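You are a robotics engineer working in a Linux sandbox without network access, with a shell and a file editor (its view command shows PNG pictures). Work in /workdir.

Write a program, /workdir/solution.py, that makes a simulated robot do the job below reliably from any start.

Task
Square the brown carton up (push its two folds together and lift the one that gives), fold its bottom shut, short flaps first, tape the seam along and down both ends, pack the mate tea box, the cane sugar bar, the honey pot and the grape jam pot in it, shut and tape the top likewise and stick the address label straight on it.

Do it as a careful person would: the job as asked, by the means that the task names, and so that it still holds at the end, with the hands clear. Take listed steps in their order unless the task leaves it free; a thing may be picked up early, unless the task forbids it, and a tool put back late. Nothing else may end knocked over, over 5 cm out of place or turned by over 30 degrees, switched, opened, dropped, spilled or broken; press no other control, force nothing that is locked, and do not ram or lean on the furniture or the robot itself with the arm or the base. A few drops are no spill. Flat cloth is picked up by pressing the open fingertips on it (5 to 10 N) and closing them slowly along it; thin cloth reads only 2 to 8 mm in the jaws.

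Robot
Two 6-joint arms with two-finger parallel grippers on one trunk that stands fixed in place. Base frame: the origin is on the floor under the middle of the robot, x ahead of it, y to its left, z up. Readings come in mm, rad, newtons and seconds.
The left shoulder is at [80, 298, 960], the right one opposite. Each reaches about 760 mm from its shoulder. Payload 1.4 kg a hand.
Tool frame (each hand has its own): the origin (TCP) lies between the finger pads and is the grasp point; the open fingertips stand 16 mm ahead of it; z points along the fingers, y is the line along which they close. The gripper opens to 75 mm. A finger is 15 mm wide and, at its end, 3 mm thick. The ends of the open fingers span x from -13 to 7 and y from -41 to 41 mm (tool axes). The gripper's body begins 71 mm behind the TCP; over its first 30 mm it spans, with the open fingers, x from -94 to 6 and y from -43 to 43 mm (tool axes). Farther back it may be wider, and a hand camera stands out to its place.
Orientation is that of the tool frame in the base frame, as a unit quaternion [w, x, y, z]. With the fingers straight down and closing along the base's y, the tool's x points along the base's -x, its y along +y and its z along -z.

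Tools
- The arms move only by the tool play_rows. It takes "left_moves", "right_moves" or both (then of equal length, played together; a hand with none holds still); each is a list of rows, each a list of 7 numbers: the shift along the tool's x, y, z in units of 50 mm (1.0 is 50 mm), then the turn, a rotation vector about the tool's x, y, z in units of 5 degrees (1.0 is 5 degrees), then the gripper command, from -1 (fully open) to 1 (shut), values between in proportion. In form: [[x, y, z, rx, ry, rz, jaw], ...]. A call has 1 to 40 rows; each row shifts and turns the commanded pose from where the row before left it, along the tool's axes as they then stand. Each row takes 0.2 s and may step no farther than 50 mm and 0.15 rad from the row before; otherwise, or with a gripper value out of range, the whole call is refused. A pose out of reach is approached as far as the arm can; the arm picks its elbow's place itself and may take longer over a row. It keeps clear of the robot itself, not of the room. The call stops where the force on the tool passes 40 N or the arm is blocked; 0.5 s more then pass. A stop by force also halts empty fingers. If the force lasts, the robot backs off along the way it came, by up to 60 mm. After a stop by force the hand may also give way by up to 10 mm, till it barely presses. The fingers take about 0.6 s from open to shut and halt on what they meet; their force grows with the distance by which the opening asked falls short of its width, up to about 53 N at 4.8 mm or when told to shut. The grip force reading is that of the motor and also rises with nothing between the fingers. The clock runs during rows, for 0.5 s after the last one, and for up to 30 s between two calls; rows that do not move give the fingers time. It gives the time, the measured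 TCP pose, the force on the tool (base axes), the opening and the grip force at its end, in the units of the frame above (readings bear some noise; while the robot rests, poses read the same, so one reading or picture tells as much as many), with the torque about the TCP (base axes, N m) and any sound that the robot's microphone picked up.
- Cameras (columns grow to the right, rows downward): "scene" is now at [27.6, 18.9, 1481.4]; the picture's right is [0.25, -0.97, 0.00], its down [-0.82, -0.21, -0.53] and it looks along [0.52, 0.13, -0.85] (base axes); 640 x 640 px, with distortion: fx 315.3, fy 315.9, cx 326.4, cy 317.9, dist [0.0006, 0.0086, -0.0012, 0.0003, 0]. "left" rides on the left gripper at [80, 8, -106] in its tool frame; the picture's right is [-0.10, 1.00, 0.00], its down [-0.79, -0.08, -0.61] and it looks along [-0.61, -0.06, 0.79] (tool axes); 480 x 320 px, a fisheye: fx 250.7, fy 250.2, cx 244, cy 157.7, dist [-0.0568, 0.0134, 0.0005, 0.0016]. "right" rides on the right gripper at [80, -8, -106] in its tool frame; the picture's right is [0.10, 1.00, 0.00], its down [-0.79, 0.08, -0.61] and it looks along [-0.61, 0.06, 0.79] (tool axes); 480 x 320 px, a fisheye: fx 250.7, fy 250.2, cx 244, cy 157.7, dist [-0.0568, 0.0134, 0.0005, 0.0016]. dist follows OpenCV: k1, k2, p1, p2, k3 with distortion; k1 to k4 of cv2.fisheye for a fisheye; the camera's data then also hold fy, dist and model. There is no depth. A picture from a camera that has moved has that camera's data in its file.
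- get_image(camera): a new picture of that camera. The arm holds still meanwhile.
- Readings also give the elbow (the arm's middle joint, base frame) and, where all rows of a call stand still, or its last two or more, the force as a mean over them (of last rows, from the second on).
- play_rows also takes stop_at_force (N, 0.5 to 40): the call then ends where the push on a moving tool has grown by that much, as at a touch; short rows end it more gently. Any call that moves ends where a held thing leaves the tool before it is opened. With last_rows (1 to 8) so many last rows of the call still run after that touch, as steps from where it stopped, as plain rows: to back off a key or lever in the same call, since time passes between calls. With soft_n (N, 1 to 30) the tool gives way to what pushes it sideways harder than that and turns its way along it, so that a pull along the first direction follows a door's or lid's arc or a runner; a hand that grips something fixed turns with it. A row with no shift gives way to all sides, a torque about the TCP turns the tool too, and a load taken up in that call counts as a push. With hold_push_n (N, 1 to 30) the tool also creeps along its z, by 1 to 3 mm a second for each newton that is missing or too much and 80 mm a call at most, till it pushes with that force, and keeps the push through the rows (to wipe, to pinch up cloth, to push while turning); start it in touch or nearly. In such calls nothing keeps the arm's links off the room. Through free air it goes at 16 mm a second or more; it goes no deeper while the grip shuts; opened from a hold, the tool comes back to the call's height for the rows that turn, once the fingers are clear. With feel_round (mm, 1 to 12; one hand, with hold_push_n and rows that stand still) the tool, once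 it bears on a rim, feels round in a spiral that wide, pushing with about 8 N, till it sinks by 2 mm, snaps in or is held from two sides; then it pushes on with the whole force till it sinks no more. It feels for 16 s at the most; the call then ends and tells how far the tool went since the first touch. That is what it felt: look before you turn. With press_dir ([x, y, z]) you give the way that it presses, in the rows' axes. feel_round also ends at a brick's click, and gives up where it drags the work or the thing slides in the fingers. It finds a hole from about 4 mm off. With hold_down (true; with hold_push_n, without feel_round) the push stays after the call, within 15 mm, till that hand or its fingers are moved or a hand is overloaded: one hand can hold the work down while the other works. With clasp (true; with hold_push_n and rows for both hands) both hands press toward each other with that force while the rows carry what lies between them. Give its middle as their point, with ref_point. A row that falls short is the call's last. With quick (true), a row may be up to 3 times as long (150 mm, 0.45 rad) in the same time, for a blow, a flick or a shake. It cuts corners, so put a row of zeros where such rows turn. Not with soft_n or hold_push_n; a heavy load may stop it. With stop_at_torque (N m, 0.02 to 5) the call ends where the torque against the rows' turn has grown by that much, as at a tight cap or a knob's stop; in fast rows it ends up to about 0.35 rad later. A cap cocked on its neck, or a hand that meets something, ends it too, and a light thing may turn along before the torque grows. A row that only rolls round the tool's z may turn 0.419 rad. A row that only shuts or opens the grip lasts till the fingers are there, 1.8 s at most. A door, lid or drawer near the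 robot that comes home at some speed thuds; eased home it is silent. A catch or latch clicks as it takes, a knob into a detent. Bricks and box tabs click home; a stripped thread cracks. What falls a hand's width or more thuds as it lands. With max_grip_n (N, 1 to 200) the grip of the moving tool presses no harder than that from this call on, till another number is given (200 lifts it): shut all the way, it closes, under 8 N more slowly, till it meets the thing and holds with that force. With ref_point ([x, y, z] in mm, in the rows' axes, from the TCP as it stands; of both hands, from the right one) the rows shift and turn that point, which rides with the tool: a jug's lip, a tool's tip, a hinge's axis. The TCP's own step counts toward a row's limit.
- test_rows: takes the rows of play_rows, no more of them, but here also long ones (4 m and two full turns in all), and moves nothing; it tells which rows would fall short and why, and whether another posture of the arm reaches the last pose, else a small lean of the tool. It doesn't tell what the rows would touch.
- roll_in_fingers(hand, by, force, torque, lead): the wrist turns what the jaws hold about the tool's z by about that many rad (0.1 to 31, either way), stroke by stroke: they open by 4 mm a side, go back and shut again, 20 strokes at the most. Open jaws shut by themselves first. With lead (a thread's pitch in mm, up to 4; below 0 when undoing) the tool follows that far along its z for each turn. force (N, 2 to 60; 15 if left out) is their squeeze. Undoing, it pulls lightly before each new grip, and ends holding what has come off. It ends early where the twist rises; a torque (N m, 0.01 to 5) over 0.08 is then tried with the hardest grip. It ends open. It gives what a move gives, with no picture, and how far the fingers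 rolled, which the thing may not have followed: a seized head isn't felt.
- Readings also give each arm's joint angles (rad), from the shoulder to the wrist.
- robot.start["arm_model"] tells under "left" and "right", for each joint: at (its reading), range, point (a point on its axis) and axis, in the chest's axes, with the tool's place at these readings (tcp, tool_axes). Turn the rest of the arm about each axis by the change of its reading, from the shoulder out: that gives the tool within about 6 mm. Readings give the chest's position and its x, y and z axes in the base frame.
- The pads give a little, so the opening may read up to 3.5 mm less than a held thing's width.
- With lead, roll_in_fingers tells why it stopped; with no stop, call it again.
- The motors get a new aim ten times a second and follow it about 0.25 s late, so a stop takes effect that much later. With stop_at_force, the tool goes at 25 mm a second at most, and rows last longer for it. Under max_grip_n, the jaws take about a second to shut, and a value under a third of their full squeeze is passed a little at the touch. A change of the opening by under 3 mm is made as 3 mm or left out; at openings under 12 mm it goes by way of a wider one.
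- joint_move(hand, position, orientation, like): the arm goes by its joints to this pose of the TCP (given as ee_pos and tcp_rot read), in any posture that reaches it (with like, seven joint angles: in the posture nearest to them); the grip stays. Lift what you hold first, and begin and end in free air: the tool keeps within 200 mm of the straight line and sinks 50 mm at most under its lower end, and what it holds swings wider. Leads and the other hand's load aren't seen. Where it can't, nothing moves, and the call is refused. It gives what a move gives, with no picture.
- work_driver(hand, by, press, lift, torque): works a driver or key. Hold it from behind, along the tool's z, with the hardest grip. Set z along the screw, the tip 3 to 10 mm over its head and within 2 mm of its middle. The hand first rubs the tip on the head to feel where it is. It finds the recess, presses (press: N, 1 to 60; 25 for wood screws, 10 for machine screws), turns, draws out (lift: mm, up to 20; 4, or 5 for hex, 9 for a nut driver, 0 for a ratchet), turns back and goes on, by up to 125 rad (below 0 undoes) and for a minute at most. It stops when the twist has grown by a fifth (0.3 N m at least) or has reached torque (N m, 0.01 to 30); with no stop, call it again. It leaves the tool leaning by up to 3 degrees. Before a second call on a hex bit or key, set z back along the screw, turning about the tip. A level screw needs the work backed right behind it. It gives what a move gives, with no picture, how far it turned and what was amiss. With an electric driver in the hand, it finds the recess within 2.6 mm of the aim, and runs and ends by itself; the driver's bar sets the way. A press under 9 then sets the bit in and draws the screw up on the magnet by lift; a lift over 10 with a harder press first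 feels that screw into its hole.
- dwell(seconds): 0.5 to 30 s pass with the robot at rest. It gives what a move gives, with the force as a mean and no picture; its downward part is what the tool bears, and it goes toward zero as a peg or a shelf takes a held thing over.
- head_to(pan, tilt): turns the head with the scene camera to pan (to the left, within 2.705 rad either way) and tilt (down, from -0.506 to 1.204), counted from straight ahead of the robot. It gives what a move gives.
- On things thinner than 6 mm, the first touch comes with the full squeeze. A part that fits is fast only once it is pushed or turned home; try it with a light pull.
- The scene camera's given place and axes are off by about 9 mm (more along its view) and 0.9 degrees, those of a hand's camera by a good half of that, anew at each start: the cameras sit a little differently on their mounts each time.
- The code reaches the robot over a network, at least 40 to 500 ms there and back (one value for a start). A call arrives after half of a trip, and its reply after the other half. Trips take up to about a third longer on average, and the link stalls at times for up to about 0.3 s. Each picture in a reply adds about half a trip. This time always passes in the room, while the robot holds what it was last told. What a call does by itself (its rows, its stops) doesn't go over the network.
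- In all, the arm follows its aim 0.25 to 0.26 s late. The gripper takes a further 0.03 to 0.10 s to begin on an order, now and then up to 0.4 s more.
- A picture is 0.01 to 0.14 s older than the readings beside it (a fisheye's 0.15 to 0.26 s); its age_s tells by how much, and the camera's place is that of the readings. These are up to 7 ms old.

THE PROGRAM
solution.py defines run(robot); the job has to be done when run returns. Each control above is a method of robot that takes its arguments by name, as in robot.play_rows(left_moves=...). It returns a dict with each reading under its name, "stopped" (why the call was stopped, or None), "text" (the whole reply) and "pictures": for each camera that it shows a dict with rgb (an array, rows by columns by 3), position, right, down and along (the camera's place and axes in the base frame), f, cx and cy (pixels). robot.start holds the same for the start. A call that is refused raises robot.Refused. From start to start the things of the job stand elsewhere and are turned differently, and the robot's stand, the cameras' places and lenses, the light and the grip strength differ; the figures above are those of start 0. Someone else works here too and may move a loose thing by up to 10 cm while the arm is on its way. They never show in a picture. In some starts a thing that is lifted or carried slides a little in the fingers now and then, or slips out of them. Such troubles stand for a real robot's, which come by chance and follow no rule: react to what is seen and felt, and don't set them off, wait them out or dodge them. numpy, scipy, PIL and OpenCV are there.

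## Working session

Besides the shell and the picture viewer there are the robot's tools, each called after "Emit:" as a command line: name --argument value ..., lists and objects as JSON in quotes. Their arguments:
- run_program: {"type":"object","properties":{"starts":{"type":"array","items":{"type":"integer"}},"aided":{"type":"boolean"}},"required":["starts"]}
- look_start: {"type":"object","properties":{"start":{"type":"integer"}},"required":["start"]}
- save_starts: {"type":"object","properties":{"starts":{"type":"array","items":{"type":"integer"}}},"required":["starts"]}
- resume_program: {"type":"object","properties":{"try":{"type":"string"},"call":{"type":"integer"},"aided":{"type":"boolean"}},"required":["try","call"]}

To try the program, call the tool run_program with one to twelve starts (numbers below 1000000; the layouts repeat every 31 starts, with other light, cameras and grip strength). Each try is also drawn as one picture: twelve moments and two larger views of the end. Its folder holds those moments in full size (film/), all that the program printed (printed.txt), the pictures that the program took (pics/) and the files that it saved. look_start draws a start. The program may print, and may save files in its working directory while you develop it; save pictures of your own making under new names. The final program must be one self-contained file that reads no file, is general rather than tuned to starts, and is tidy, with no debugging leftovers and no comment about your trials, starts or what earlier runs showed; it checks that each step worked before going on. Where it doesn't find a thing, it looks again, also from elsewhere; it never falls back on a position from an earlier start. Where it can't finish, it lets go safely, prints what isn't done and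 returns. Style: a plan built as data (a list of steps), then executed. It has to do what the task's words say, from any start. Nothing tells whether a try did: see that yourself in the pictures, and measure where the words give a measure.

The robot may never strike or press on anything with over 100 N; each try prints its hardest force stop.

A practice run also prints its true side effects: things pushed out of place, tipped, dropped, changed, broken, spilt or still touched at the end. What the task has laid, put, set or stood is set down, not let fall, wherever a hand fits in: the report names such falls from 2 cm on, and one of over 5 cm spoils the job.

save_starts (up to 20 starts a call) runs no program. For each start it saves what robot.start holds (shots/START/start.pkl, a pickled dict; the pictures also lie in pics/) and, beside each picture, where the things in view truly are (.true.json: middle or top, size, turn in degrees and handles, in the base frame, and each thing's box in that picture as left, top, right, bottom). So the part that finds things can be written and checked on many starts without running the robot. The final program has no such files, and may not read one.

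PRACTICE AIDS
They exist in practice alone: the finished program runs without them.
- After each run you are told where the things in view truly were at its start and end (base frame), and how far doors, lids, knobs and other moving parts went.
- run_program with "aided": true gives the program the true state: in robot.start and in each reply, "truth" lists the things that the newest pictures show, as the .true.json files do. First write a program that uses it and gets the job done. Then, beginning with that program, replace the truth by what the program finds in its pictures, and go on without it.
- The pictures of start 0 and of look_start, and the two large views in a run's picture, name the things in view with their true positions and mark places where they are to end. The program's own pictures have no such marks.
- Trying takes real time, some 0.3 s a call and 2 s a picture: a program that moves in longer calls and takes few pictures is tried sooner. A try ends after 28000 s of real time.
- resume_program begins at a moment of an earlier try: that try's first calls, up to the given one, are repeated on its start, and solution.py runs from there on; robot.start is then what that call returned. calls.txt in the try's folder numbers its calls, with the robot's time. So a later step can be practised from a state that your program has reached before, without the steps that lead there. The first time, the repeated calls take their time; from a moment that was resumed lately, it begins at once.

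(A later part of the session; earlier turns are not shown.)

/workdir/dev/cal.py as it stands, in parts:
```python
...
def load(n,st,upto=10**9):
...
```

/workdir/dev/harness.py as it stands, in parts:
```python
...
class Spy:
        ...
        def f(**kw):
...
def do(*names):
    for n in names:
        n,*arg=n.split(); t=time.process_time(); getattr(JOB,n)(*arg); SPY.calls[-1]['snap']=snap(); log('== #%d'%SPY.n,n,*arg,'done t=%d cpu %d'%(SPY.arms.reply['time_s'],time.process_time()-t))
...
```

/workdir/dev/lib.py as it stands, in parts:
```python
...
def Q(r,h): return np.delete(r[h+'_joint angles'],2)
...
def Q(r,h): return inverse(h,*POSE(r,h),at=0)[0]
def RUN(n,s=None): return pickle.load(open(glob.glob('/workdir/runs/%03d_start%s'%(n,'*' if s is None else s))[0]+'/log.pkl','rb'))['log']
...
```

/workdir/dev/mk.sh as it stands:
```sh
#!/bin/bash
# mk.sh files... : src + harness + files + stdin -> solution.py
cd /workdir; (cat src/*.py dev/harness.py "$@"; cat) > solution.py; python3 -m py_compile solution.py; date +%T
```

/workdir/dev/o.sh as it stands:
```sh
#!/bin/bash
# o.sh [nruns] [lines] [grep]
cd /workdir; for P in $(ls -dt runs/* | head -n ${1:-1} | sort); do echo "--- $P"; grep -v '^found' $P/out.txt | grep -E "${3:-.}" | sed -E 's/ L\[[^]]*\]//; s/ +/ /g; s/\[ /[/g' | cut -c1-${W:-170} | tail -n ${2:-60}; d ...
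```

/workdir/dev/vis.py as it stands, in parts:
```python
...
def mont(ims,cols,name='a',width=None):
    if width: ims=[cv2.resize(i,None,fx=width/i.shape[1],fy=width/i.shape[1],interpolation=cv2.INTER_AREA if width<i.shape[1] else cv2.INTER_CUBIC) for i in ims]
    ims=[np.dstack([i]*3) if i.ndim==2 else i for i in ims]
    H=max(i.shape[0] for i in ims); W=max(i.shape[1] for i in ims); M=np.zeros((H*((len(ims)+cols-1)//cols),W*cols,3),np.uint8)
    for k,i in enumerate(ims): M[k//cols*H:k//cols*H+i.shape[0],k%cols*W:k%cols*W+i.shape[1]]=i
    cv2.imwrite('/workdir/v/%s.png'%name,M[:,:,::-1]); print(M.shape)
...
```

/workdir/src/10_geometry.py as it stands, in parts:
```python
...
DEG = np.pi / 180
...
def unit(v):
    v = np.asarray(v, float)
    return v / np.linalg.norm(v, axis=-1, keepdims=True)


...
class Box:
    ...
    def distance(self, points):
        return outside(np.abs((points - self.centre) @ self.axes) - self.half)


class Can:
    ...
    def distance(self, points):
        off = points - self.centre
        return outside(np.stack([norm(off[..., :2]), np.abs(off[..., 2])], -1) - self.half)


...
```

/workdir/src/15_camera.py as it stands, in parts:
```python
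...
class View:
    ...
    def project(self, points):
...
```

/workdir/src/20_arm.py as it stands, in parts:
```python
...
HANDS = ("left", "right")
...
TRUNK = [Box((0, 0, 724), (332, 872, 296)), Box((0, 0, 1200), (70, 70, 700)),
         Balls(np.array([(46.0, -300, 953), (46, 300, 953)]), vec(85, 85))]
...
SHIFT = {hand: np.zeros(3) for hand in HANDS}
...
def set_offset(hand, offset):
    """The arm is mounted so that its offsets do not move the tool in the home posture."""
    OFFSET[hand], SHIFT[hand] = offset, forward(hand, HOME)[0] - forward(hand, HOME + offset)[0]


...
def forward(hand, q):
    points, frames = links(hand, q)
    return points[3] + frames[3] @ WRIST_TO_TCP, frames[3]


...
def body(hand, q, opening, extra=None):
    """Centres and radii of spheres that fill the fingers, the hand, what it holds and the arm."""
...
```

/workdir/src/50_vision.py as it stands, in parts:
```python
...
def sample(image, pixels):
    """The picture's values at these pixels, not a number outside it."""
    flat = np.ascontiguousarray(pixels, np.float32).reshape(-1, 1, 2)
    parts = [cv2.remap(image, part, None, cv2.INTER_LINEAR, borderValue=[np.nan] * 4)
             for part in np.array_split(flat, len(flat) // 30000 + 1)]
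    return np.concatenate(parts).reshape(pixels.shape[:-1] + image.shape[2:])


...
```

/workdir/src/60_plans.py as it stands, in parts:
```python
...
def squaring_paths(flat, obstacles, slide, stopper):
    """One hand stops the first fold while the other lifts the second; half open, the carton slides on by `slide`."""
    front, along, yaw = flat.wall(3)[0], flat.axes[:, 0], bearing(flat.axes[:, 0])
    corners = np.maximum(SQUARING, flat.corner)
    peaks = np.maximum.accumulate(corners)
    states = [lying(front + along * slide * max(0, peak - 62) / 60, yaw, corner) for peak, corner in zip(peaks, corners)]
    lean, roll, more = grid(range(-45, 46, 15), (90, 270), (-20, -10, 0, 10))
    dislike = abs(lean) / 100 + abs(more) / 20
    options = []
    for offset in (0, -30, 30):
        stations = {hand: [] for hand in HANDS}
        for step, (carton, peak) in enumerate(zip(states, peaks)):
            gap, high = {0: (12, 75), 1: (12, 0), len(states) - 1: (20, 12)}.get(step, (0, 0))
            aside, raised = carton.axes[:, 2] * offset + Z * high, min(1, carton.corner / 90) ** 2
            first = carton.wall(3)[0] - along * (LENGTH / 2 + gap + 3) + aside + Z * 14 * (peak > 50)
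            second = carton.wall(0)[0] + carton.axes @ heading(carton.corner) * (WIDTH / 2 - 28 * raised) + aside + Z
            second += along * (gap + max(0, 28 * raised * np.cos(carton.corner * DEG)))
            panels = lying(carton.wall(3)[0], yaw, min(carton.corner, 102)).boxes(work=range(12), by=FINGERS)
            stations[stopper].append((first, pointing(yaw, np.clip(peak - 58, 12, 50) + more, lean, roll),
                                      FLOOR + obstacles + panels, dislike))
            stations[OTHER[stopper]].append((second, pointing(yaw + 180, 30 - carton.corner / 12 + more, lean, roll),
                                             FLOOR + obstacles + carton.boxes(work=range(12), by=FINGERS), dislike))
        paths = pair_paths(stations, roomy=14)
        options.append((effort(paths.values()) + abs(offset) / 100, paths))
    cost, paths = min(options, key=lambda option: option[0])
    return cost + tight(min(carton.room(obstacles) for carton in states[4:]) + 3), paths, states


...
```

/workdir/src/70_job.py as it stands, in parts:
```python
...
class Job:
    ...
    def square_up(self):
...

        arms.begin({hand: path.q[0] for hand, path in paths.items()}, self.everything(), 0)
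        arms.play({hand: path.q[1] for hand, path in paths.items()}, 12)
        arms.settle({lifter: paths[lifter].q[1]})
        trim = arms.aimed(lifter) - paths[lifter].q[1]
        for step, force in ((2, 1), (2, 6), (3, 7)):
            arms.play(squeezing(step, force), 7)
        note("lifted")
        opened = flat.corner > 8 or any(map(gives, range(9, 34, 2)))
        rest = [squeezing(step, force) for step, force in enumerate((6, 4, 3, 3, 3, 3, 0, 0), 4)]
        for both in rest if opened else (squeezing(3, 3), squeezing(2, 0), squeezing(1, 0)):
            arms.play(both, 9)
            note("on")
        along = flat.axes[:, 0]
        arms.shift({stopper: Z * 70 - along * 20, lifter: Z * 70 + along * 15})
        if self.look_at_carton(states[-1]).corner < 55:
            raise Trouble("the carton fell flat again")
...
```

Emit:
resume_program --try "063_start5" --call 31

```text
start 5: the program ran to its end; ended at 116 s after 10 calls; force stops 0; side effects: none; picture: runs/064_start5/film.png
truly, at the start (base frame, mm): brown carton middle [423.0, -1.0, 742.0], turned -76.0 degrees; mate tea box middle [645.0, 262.0, 761.0], turned -159.0 degrees; brown carton inside top [380.0, -11.0, 818.0], turned -76.0 degrees; cane sugar bar middle [397.0, 318.0, 758.0], turned 39.0 degrees; honey pot middle [362.0, -393.0, 763.0], turned 47.0 degrees; grape jam pot middle [581.0, -316.0, 763.0], turned 133.0 degrees; address label middle [689.0, 104.0, 815.0], turned -81.0 degrees; red tape gun middle [504.0, -516.0, 769.0], turned 2.0 degrees; brown carton right bottom flap middle [385.0, -201.0, 744.0], turned to -0.0 degrees (shut 90.0, open 0.0); brown carton back bottom flap middle [373.0, -167.0, 751.0], turned to 0.0 degrees (shut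 90.0, open 0.0); brown carton right wall middle [468.0, -180.0, 744.0], turned to 2.0 degrees (shut 90.0, open 0.0)
truly, at the end (base frame, mm): brown carton middle [423.0, -1.0, 742.0], turned -76.0 degrees; mate tea box middle [645.0, 262.0, 761.0], turned -159.0 degrees; brown carton inside top [380.0, -11.0, 818.0], turned -76.0 degrees; cane sugar bar middle [397.0, 318.0, 758.0], turned 39.0 degrees; honey pot middle [362.0, -393.0, 763.0], turned 47.0 degrees; grape jam pot middle [581.0, -316.0, 763.0], turned 133.0 degrees; address label middle [689.0, 104.0, 815.0], turned -81.0 degrees; brown carton left wall middle [415.0, 34.0, 748.0], turned to 2.0 degrees (shut 90.0, open 0.0); brown carton left top flap middle [498.0, 54.0, 748.0], turned to 0.0 degrees (shut 90.0, open 0.0); brown carton left bottom flap middle [333.0, 13.0, 748.0], turned to 0.0 degrees (shut 90.0, open 0.0); brown carton front top flap middle [510.0, 21.0, 742.0], turned to 0.0 degrees (shut 90.0, open 0.0); brown carton front bottom flap middle [337.0, -22.0, 742.0], turned to 0.0 degrees (shut 90.0, open 0.0); brown carton back wall middle [459.0, -146.0, 751.0], turned to 178.0 degrees (shut 90.0, open 0.0); brown carton back top flap middle [546.0, -125.0, 751.0], turned to 0.0 degrees (shut 90.0, open 0.0); brown carton back bottom flap middle [373.0, -167.0, 751.0], turned to 0.0 degrees (shut 90.0, open 0.0); brown carton right bottom flap middle [385.0, -201.0, 744.0], turned to -0.0 degrees (shut 90.0, open 0.0)
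truly, parts that move: brown carton right bottom flap turns from 90 (shut) to 0 (open) degrees: -0 at the start, -0 to -0 on the way, -0 at the end; brown carton back bottom flap turns from 90 (shut) to 0 (open) degrees: 0 at the start, 0 to 0 on the way, 0 at the end; brown carton right wall turns from 90 (shut) to 0 (open) degrees: 2 at the start, 2 to 2 on the way, 2 at the end; brown carton left top flap turns from 90 (shut) to 0 (open) degrees: 0 at the start, 0 to 0 on the way, 0 at the end; brown carton left wall turns from 90 (shut) to 0 (open) degrees: 2 at the start, 2 to 2 on the way, 2 at the end; brown carton front top flap turns from 90 (shut) to 0 (open) degrees: 0 at the start, 0 to 0 on the way, 0 at the end; brown carton left bottom flap turns from 90 (shut) to 0 (open) degrees: 0 at the start, 0 to 0 on the way, 0 at the end; brown carton front bottom flap turns from 90 (shut) to 0 (open) degrees: 0 at the start, 0 to 0 on the way, 0 at the end
```

```bash
cd /workdir; dev/o.sh; cd dev; cat > t.py <<'EOF'
from vis import *
o=pickle.load(open(sorted(glob.glob('/workdir/runs/064*'))[0]+'/f.pkl','rb')); ims=[]
for roll in (90,0):
    rgb,pos,ax,f,m,l,(p,R)=o[roll]; v=object.__new__(View); v.rgb,v.position,v.axes,v.focal,v.middle,v.lens,v.fisheye=rgb,pos,ax,f,m,l,True
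    k=np.argmin(abs(unit(p-pos)@R[:,:2])); u,w=np.meshgrid(np.arange(-45,45,.2),np.arange(-55,30,.2)); print(roll,k,unit(p-pos)@R)
    I=sample(np.ascontiguousarray(rgb),v.project(p+u[...,None]*R[:,k]+w[...,None]*R[:,2])); I=(255*(I/255.)**.6).astype(np.uint8)
    I[25::50,::5]=(255,0,0); I[::5,25::50]=(255,0,0); I[275,:]=(0,0,255); I[:,225]=(0,0,255); ims.append(I)
ims.append(o['fold'][0]); mont(ims,2)
EOF
python3 t.py
```

```text
--- runs/064_start5
cam strain 0.10576709400123573
cam strain 0.29907666969125357
cam strain 0.0
90 0 [ 0.5 -0.9  0. ]
0 1 [ 1. -0. -0.]
(850, 960, 3)
```

View /workdir/v/a.png

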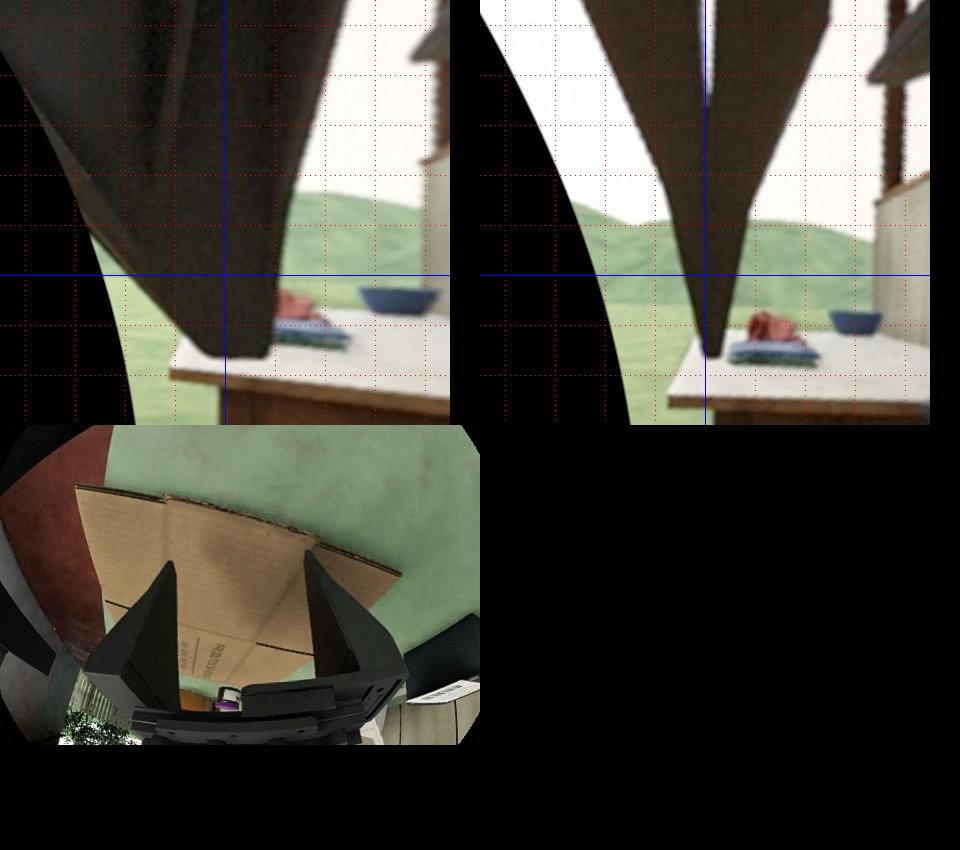

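```bash
cd /workdir; sed -i 's/np.clip(peak - 58, 12, 50)/np.clip(peak - 58, 34, 50)/' src/60_plans.py; sed -i 's/any(map(gives, range(9, 34, 2)))/any(map(gives, range(9, 28, 2)))/; /            note("on")/d' src/70_job.py; cd dev; cat > t.py <<'EOF'
from lib import *
import base64
L=RUN(63,3); e=L[-1]; p=L[-2]; d=pickle.loads(base64.b64decode(p['snap'])); [set_offset(h,d['_cal'][0][h]) for h in HANDS]
print(e['reply'].keys()); 
for x in (p,e): print({h:(Q(x['reply'],h)/DEG).round() for h in HANDS},x['aim']['right']/DEG)
q=e['aim']['right']; c,r=body('right',q,48); print([(t.distance(c)-r)[:-2].min().round() for t in TRUNK],[(t.distance(c)-r)[:-2].argmin() for t in TRUNK],len(r),forward('right',q)[0],SHIFT)
EOF
python3 t.py; cd ..; dev/mk.sh dev/_r.py <<'EOF'
def main(a):
    do('square_up','stand_bottom_up','true_up','fold_short_flaps','fold_long_flaps')
EOF
```

```text
dict_keys(['stopped', 'time_s', 'left_ee_pos', 'left_tcp_rot', 'left_ft_force', 'left_torque', 'left_gripper_width', 'left_grasp_force', 'left_joint angles', 'left_elbow', 'right_ee_pos', 'right_tcp_rot', 'right_ft_force', 'right_torque', 'right_gripper_width', 'right_grasp_force', 'right_joint angles', 'right_elbow', 'right hand out of reach, approached as far as the arm can', "right joints allow a turn about the tool's z of", 'chest position', 'chest axes', 'head pan, tilt'])
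{'left': array([41., -9., 96., 76., -4.,  1.]), 'right': array([-38., -11.,  98.,  76.,   2.,  -5.])} [-36.5 -10.6  98.5  75.3   1.5  -4.1]
{'left': array([41., -9., 96., 76., -5.,  1.]), 'right': array([ 72.,  41.,  98.,  25., -57.,  94.])} [ 73.4  44.4  99.6  26.9 -59.1  90.6]
[np.float64(-19.0), np.float64(63.0), np.float64(94.0)] [np.int64(39), np.int64(46), np.int64(41)] 50 [306.2  78.  788.1] {'left': array([ 8.7, -8.8, -2.5]), 'right': array([ 9. ,  1.4, -2.7])}
09:32:50
```

Emit:
resume_program --try "063_start5" --call 31 --aided true

```text
start 5: the program ran to its end; ended at 121 s after 21 calls; force stops 1, the hardest at 40 N; side effects: farm carton back is still touched; farm carton left is still touched; picture: runs/065_start5/film.png
truly, at the start (base frame, mm): brown carton middle [423.0, -1.0, 742.0], turned -76.0 degrees; mate tea box middle [645.0, 262.0, 761.0], turned -159.0 degrees; brown carton inside top [380.0, -11.0, 818.0], turned -76.0 degrees; cane sugar bar middle [397.0, 318.0, 758.0], turned 39.0 degrees; honey pot middle [362.0, -393.0, 763.0], turned 47.0 degrees; grape jam pot middle [581.0, -316.0, 763.0], turned 133.0 degrees; address label middle [689.0, 104.0, 815.0], turned -81.0 degrees; red tape gun middle [504.0, -516.0, 769.0], turned 2.0 degrees; brown carton right bottom flap middle [385.0, -201.0, 744.0], turned to -0.0 degrees (shut 90.0, open 0.0); brown carton back bottom flap middle [373.0, -167.0, 751.0], turned to 0.0 degrees (shut 90.0, open 0.0); brown carton right wall middle [468.0, -180.0, 744.0], turned to 2.0 degrees (shut 90.0, open 0.0)
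truly, at the end (base frame, mm): brown carton middle [431.0, -16.0, 745.0], turned -73.0 degrees; mate tea box middle [645.0, 262.0, 761.0], turned -159.0 degrees; cane sugar bar middle [397.0, 318.0, 758.0], turned 39.0 degrees; honey pot middle [362.0, -393.0, 763.0], turned 47.0 degrees; grape jam pot middle [581.0, -316.0, 763.0], turned 133.0 degrees; address label middle [689.0, 104.0, 815.0], turned -81.0 degrees; brown carton left wall middle [410.0, 55.0, 811.0], turned to 58.4 degrees (shut 90.0, open 0.0); brown carton right wall middle [476.0, -159.0, 814.0], turned to 58.4 degrees (shut 90.0, open 0.0); brown carton left bottom flap middle [329.0, 29.0, 811.0], turned to 0.0 degrees (shut 90.0, open 0.0); brown carton left top flap middle [491.0, 80.0, 810.0], turned to 0.0 degrees (shut 90.0, open 0.0); brown carton right bottom flap middle [395.0, -184.0, 815.0], turned to -0.0 degrees (shut 90.0, open 0.0); brown carton back wall middle [455.0, -88.0, 879.0], turned to 121.6 degrees (shut 90.0, open 0.0); brown carton back bottom flap middle [370.0, -114.0, 880.0], turned to 0.0 degrees (shut 90.0, open 0.0); brown carton front bottom flap middle [346.0, -43.0, 746.0], turned to 0.0 degrees (shut 90.0, open 0.0); brown carton back top flap middle [540.0, -61.0, 878.0], turned to 0.0 degrees (shut 90.0, open 0.0); brown carton front top flap middle [516.0, 10.0, 745.0], turned to 0.1 degrees (shut 90.0, open 0.0)
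truly, parts that move: brown carton right bottom flap turns from 90 (shut) to 0 (open) degrees: -0 at the start, -0 to -0 on the way, -0 at the end; brown carton back bottom flap turns from 90 (shut) to 0 (open) degrees: 0 at the start, 0 to 0 on the way, 0 at the end; brown carton right wall turns from 90 (shut) to 0 (open) degrees: 2 at the start, 2 to 58.4 on the way, 58.4 at the end; brown carton back wall turns from 90 (shut) to 0 (open) degrees: 178 at the start, 113.8 to 178 on the way, 121.6 at the end; brown carton back top flap turns from 90 (shut) to 0 (open) degrees: 0 at the start, 0 to 0 on the way, 0 at the end; brown carton front bottom flap turns from 90 (shut) to 0 (open) degrees: 0 at the start, 0 to 0 on the way, 0 at the end; brown carton front top flap turns from 90 (shut) to 0 (open) degrees: 0 at the start, 0 to 0.1 on the way, 0.1 at the end; brown carton left wall turns from 90 (shut) to 0 (open) degrees: 2 at the start, 2 to 66.2 on the way, 58.4 at the end
CRASH
```

```bash
cd /workdir; dev/o.sh
```

```text
--- runs/065_start5
#39 lifted C[441 -66 773] yaw -76 up [-55 -14 0] corner 2 U[0 0 0 0] l[390 109 742] F[2 -6 -3] r[482 -240 799] F[-2 5 0] 
squeeze 9 1.0 800.0
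squeeze 11 1.1 801.0
squeeze 13 1.5 802.0
squeeze 15 0.5 802.0
squeeze 17 1.3 803.0
squeeze 19 0.7 802.0
squeeze 21 3.3 803.0
squeeze 23 7.8 812.0
#52 STOP stopped in row 9 (left hand): the force on the tool passed its limit at 40 N (the readings are from after the stop); the commanded pose is now the measured one
CRASH Trouble('an arm was stopped on its way') [('main', 1611), ('do', 1596), ('square_up', 1394), ('play', 460)]
```

```bash
cd /workdir; ls; wc -l src/*.py dev/*.py; cat src/10_geometry.py src/20_arm.py
```

```text
__pycache__
dev
pics
runs
shots
solution.py
src
start0
v
   122 src/10_geometry.py
    44 src/15_camera.py
   216 src/20_arm.py
   195 src/30_motion.py
   103 src/40_things.py
   296 src/50_vision.py
    71 src/55_eyes.py
   208 src/60_plans.py
    54 src/62_gun_plans.py
   188 src/70_job.py
    18 dev/_m.py
     1 dev/_r.py
     2 dev/all.py
    33 dev/base0.py
   137 dev/bot.py
    15 dev/cache.py
    14 dev/cal.py
    15 dev/ex1.py
    41 dev/ex_fold.py
    58 dev/ex_gun.py
    42 dev/ex_long.py
    40 dev/ex_turn.py
    22 dev/fake.py
   111 dev/harness.py
    77 dev/kin.py
    21 dev/kin0.py
    23 dev/lay.py
    30 dev/lib.py
    13 dev/mont.py
     7 dev/res.py
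    15 dev/s1.py
    23 dev/show.py
    21 dev/sq.py
    18 dev/stiff.py
     6 dev/t.py
    29 dev/t1.py
    25 dev/t2.py
    22 dev/t3.py
    27 dev/t4.py
    38 dev/t5.py
    14 dev/t6.py
    25 dev/tr.py
    49 dev/vis.py
  2529 total
import copy

import cv2
import numpy as np
from scipy.sparse.csgraph import dijkstra
from scipy.spatial.transform import Rotation

# ---------------------------------------------------------------- geometry
# Lengths are in mm and forces in N. Joint angles are in rad, all other angles in degrees.

DEG = np.pi / 180
X, Y, Z = np.eye(3)


def vec(*parts):
    return np.array(parts, float)


def unit(v):
    v = np.asarray(v, float)
    return v / np.linalg.norm(v, axis=-1, keepdims=True)


def norm(v):
    return np.linalg.norm(v, axis=-1)


def wrap(angle, period=360):
    return (angle + period / 2) % period - period / 2


def heading(angle):
    return rot_z(angle)[..., 0]


def bearing(v):
    return np.arctan2(v[1], v[0]) / DEG


def spin(axis, angle):
    """Rotation matrices about the x, y or z axis (0, 1, 2), for one angle or an array of them."""
    angle = np.asarray(angle, float) * DEG
    i, j = (axis + 1) % 3, (axis + 2) % 3
    m = np.zeros(angle.shape + (3, 3))
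    m[..., axis, axis] = 1
    m[..., i, i] = m[..., j, j] = np.cos(angle)
    m[..., j, i] = np.sin(angle)
    m[..., i, j] = -np.sin(angle)
    return m


def rot_x(angle):
    return spin(0, angle)


def rot_y(angle):
    return spin(1, angle)


def rot_z(angle):
    return spin(2, angle)


def from_rotvec(w):
    return Rotation.from_rotvec(w).as_matrix()


def to_rotvec(m):
    return Rotation.from_matrix(m).as_rotvec()


def grid(*ranges):
    """All combinations of the values, as one flat array for each range."""
    return [a.ravel() for a in np.meshgrid(*[np.asarray(r, float) for r in ranges], indexing="ij")]


def pointing(head, tilt=0, lean=0, roll=0):
    """Fingers down, tips swung toward the heading by tilt and to its left by lean, then rolled."""
    return rot_z(head) @ rot_x(lean) @ rot_y(180 - np.asarray(tilt)) @ rot_z(roll)


def outside(excess):
    return norm(np.maximum(excess, 0)) + np.minimum(excess.max(-1), 0)


class Box:
    """An obstacle. The first `work` spheres of a hand, counted from its fingertips, may touch it."""

    def __init__(self, centre, size, axes=np.eye(3), work=0):
        self.centre, self.half = np.asarray(centre, float), np.asarray(size, float) / 2
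        self.axes, self.work = axes, work

    def distance(self, points):
        return outside(np.abs((points - self.centre) @ self.axes) - self.half)


class Can:
    """An upright cylinder as an obstacle."""

    work = 0

    def __init__(self, centre, radius, height):
        self.centre, self.half = centre, vec(radius, height / 2)

    def distance(self, points):
        off = points - self.centre
        return outside(np.stack([norm(off[..., :2]), np.abs(off[..., 2])], -1) - self.half)


class Balls:
    """An obstacle made of spheres."""

    work = 0

    def __init__(self, centres, radii):
        self.centres, self.radii = centres, radii

    def distance(self, points):
        square = (points ** 2).sum(-1)[..., None] + (self.centres ** 2).sum(-1) - 2 * points @ self.centres.T
        return (np.sqrt(np.maximum(square, 0)) - self.radii).min(-1)


# ---------------------------------------------------------------- arm model

HANDS = ("left", "right")
SIDE = {"left": 1, "right": -1}
OTHER = {"left": "right", "right": "left"}
UPPER_ARM, FOREARM, FOREARM_BEND, WRIST_LINK = 264.0, np.hypot(245, 60), np.arctan2(60, 245), 74.0
WRIST_TO_TCP = vec(44, 0, 166.3)
JOINT_LOW = vec(-2.58, -1.535, 0.035, -1.535, -1.535, -2.059)
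JOINT_HIGH = vec(2.58, 2.059, 3.054, 1.535, 1.535, 2.059)
STIFFNESS = vec(80, 80, 80, 10, 10, 10)
FRICTION = vec(0.5, 0.8, 0.8, 0.1, 0.08, 0.08)
TIP = vec(-3, 0, 16)
FULL_OPENING = 75.0
TRUNK = [Box((0, 0, 724), (332, 872, 296)), Box((0, 0, 1200), (70, 70, 700)),
         Balls(np.array([(46.0, -300, 953), (46, 300, 953)]), vec(85, 85))]

FINGER_BALLS = np.array([(x, y, z, r) for xs, y, z, r in (
    ((-9, 3), 2, 12, 3.5), ((-17, -8, 1), 4, -4, 6), ((-27, -15, -2), 7, -25, 9), ((-40, -22, -7), 13, -52, 14))
    for x in xs], float)
PALM_BALLS = np.array([(x, y, -82, 14) for x in (-80, -55, -30, -8) for y in (-36, 0, 36)] + [
    (-44, 0, -110, 30), (-44, 0, -140, 30), (-44, 0, -170, 32), (10, 0, -130, 10), (45, 0, -125, 10),
    (90, 0, -116, 20)], float)
TIPS, FINGERS = 4, 2 * len(FINGER_BALLS)


# The joints truly stand off their readings by OFFSET, and each arm's base by SHIFT; set_offset gives both.
OFFSET = {hand: np.zeros(6) for hand in HANDS}
SHIFT = {hand: np.zeros(3) for hand in HANDS}
HOME = vec(0, 25, 85, 70, 0, 0) * DEG


def set_offset(hand, offset):
    """The arm is mounted so that its offsets do not move the tool in the home posture."""
    OFFSET[hand], SHIFT[hand] = offset, forward(hand, HOME)[0] - forward(hand, HOME + offset)[0]


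def misreading(hand, q):
    """How far the joints are from their readings, with what the links bend more than in the home posture."""
    def levers(q):
        (shoulder, elbow, wrist, centre), (base, _, _, axes) = links(hand, q)
        return (centre + axes @ vec(10, 0, 66) - np.array([shoulder, elbow, wrist])) @ base[:, 0]

    return OFFSET[hand] + np.r_[0, (levers(q) - levers(HOME)) * vec(3, -2, 6) * DEG / 1000, 0, 0]


def arm_base(hand):
    return vec(60, 300 * SIDE[hand], 960) + SHIFT[hand]


def links(hand, q):
    """Shoulder, elbow, wrist and wrist centre, and the frames after joints 1, 4, 5 and 6."""
    q = np.asarray(q, float) / DEG
    base = rot_z(q[..., 0])
    shoulder = arm_base(hand) + base @ vec(20, 0, 0)
    elbow = shoulder + base @ rot_y(q[..., 1]) @ vec(0, 0, UPPER_ARM)
    fore = base @ rot_y(q[..., 1] + q[..., 2] - 90)
    wrist = elbow + fore @ vec(245, 0, 60)
    pitched = fore @ rot_y(q[..., 3])
    centre = wrist + pitched @ vec(WRIST_LINK, 0, 0)
    yawed = pitched @ rot_z(q[..., 4])
    return (shoulder, elbow, wrist, centre), (base, pitched, yawed, yawed @ rot_x(q[..., 5]) @ rot_y(90))


def forward(hand, q):
    points, frames = links(hand, q)
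    return points[3] + frames[3] @ WRIST_TO_TCP, frames[3]


def place_of(hand, q, at=TIP):
    point, axes = forward(hand, q)
    return point + axes @ at


def inverse(hand, point, axes, at=TIP):
    """Joint angles that bring the tool's point `at` to a pose, and their margin to the limits (degrees)."""
    c = point - axes @ (WRIST_TO_TCP + at) - arm_base(hand)
    q0 = np.arctan2(c[..., 1], c[..., 0])
    m = rot_z(-q0 / DEG) @ axes @ rot_y(-90)
    q4 = np.arcsin(np.clip(m[..., 1, 0], -1, 1))
    pitch = np.arctan2(-m[..., 2, 0], m[..., 0, 0])
    rest = rot_z(-q4 / DEG) @ rot_y(-pitch / DEG) @ m
    q5 = np.arctan2(rest[..., 2, 1], rest[..., 1, 1])
    out = np.hypot(c[..., 0], c[..., 1]) - 20 - WRIST_LINK * np.cos(pitch)
    up = c[..., 2] + WRIST_LINK * np.sin(pitch)
    span = np.hypot(out, up)
    bend = np.arccos(np.clip((span ** 2 - UPPER_ARM ** 2 - FOREARM ** 2) / (2 * UPPER_ARM * FOREARM), -1, 1))
    q1 = np.arctan2(out, up) - np.arctan2(FOREARM * np.sin(bend), UPPER_ARM + FOREARM * np.cos(bend))
    q2 = bend + FOREARM_BEND
    q = np.stack([q0, q1, q2, pitch - q1 - q2 + np.pi / 2, q4, q5], -1)
    return q, np.minimum(joint_margin(q - OFFSET[hand]), (UPPER_ARM + FOREARM - 4 - span) * 0.6)


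def nearest(hand, point, axes, at=TIP):
    """As inverse, but the attitude gives way where the wrist is at its limits."""
    for _ in range(8):
        q = within_reach(hand, inverse(hand, point, axes, at)[0], 3)
        axes = forward(hand, q)[1]
    return q


def within_reach(hand, q, margin=1.5):
    low, high = JOINT_LOW + (vec(0, 0, 23, 0, 0, 0) + margin) * DEG, JOINT_HIGH - margin * DEG
    return np.clip(q, low + OFFSET[hand], high + OFFSET[hand])


def backed(hand, q, by):
    point, axes = forward(hand, q)
    return nearest(hand, point + axes @ TIP + by, axes)


def touching(point, normal, axes):
    """Where the middle of the shut fingertips is when they touch a face at this point."""
    return point + normal * (np.abs(normal @ axes) @ vec(8, 2.5, 0))[..., None]


def joint_margin(q):
    return np.minimum(q - JOINT_LOW, JOINT_HIGH - q).min(-1) / DEG


def jacobian(hand, q, point):
    """Speed (m/rad) of a point that rides with the tool, above the tool's rate of turn."""
    (shoulder, elbow, wrist, centre), (base, pitched, yawed, _) = links(hand, q)
    origins = np.array([arm_base(hand), shoulder, elbow, wrist, centre, centre])
    axes = np.array([Z, base[:, 1], base[:, 1], base[:, 1], pitched[:, 2], yawed[:, 0]])
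    return np.vstack([np.cross(axes, point - origins).T / 1000, axes.T])


def loaded(hand, q, force, at=TIP):
    """The joint command under which the soft arm stands at q and pushes with this force."""
    point, axes = forward(hand, q)
    return q + jacobian(hand, q, point + axes @ at)[:3].T @ force / STIFFNESS


def body(hand, q, opening, extra=None):
    """Centres and radii of spheres that fill the fingers, the hand, what it holds and the arm."""
    fingers = np.repeat(FINGER_BALLS, 2, axis=0)
    fingers[:, 1] = (fingers[:, 1] + opening / 2) * np.tile([1, -1], len(FINGER_BALLS))
    tool = np.vstack([fingers, PALM_BALLS] + ([] if extra is None else [extra]))
    (shoulder, elbow, wrist, centre), (_, pitched, _, axes) = links(hand, q)
    riding = centre[..., None, :] + (tool[:, :3] + WRIST_TO_TCP) @ np.swapaxes(axes, -1, -2)
    arm = [centre + 45 * pitched[..., 2], centre + pitched @ vec(5, 0, 76), wrist + 25 * pitched[..., 2], wrist]
    arm += [wrist + (elbow - wrist) * t for t in (0.25, 0.5, 0.75, 1)]
    arm += [elbow + (shoulder - elbow) * t for t in (0.25, 0.5)]
    return np.concatenate([riding, np.stack(arm, -2)], -2), np.r_[tool[:, 3], 34, 34, 36, 38, 40, 42, 45, 50, 50, 50]


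def clearance(hand, q, opening, obstacles, extra=None):
    centres, radii = body(hand, q, opening, extra)
    least = np.full(centres.shape[:-2], 200.0)
    for obstacle in obstacles:
        gap = obstacle.distance(centres) - radii
        least = np.minimum(least, gap[..., obstacle.work:].min(-1))
    for part in TRUNK:
        least = np.minimum(least, (part.distance(centres) - radii)[..., :-2].min(-1))
    return least


def strain(margin, gap, roomy=22):
    """How poor a posture is: 0 with ample room, 1 with little, over 20 out of reach or in collision."""
    return (np.maximum(0, 1 - margin / 14) ** 2 * 2 + 40 * (margin < 2.5) + 10 * np.maximum(0, -margin)
            + np.maximum(0, 1 - gap / roomy) ** 2 * 3 + 20 * (gap < 0))


class Path:
    """The easiest joint path through stations of (points, attitudes to choose from, obstacles, dislike).

    A rigid path makes the same choice at every station. Its strain is that of its worst posture."""

    def __init__(self, hand, stations, opening=0, at=TIP, extra=None, stride=35, roomy=22, rigid=False):
        self.hand, self.opening, self.extra = hand, opening, extra
        solved = [inverse(hand, point, axes.reshape(-1, 3, 3), at) for point, axes, _, _ in stations]
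        least = np.min([margin for _, margin in solved], axis=0) if rigid else None
        layers = []
        for (q, margin), (_, _, obstacles, dislike) in zip(solved, stations):
            reach = least if rigid else margin
            keep = np.flatnonzero(reach >= min(2.5, reach.max()))
            cost = strain(margin[keep], clearance(hand, q[keep], opening, obstacles, extra), roomy)
            layers.append((q[keep], keep, cost, cost + (dislike + np.zeros(len(q)))[keep]))
        total, back = layers[0][3], []
        for (before, *_), (q, _, _, cost) in zip(layers, layers[1:]):
            if rigid:
                back.append(np.arange(len(q)))
                total = total + cost + 30 * (np.abs(q - before).max(-1) > stride * DEG)
            else:
                jump = np.abs(q[:, None] - before[None]).max(-1) / DEG / stride
                through = total + jump ** 2 + 30 * (jump > 1)
                back.append(through.argmin(1))
                total = through.min(1) + cost
        picks = [int(total.argmin())]
        for step in back[::-1]:
            picks.insert(0, step[picks[0]])
        self.q = np.array([layer[0][i] for layer, i in zip(layers, picks)])
        self.picks = [int(layer[1][i]) for layer, i in zip(layers, picks)]
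        self.cost = total.min() / len(layers)
        self.strain = max(layer[2][i] for layer, i in zip(layers, picks))
        self.strain += 30 * (np.abs(np.diff(self.q, axis=0)) > stride * DEG).any()

    def balls(self, index):
        centres, radii = body(self.hand, self.q[index], self.opening, self.extra)
        return Balls(centres, radii + 6)


def pair_paths(stations, **options):
    """Paths for both hands through their stations that also keep the arms apart."""
    def beside(hand, other):
        return Path(hand, [(point, axes, obstacles + [other.balls(i)], dislike) for i, (point, axes, obstacles, dislike)
                           in enumerate(stations[hand])], **options)

    pairs = []
    for first in HANDS:
        second = beside(OTHER[first], Path(first, stations[first], **options))
        pairs.append({first: beside(first, second), OTHER[first]: second})
        pairs[-1][OTHER[first]] = beside(OTHER[first], pairs[-1][first])
    return min(pairs, key=lambda pair: sum(path.strain + path.cost for path in pair.values()))
```

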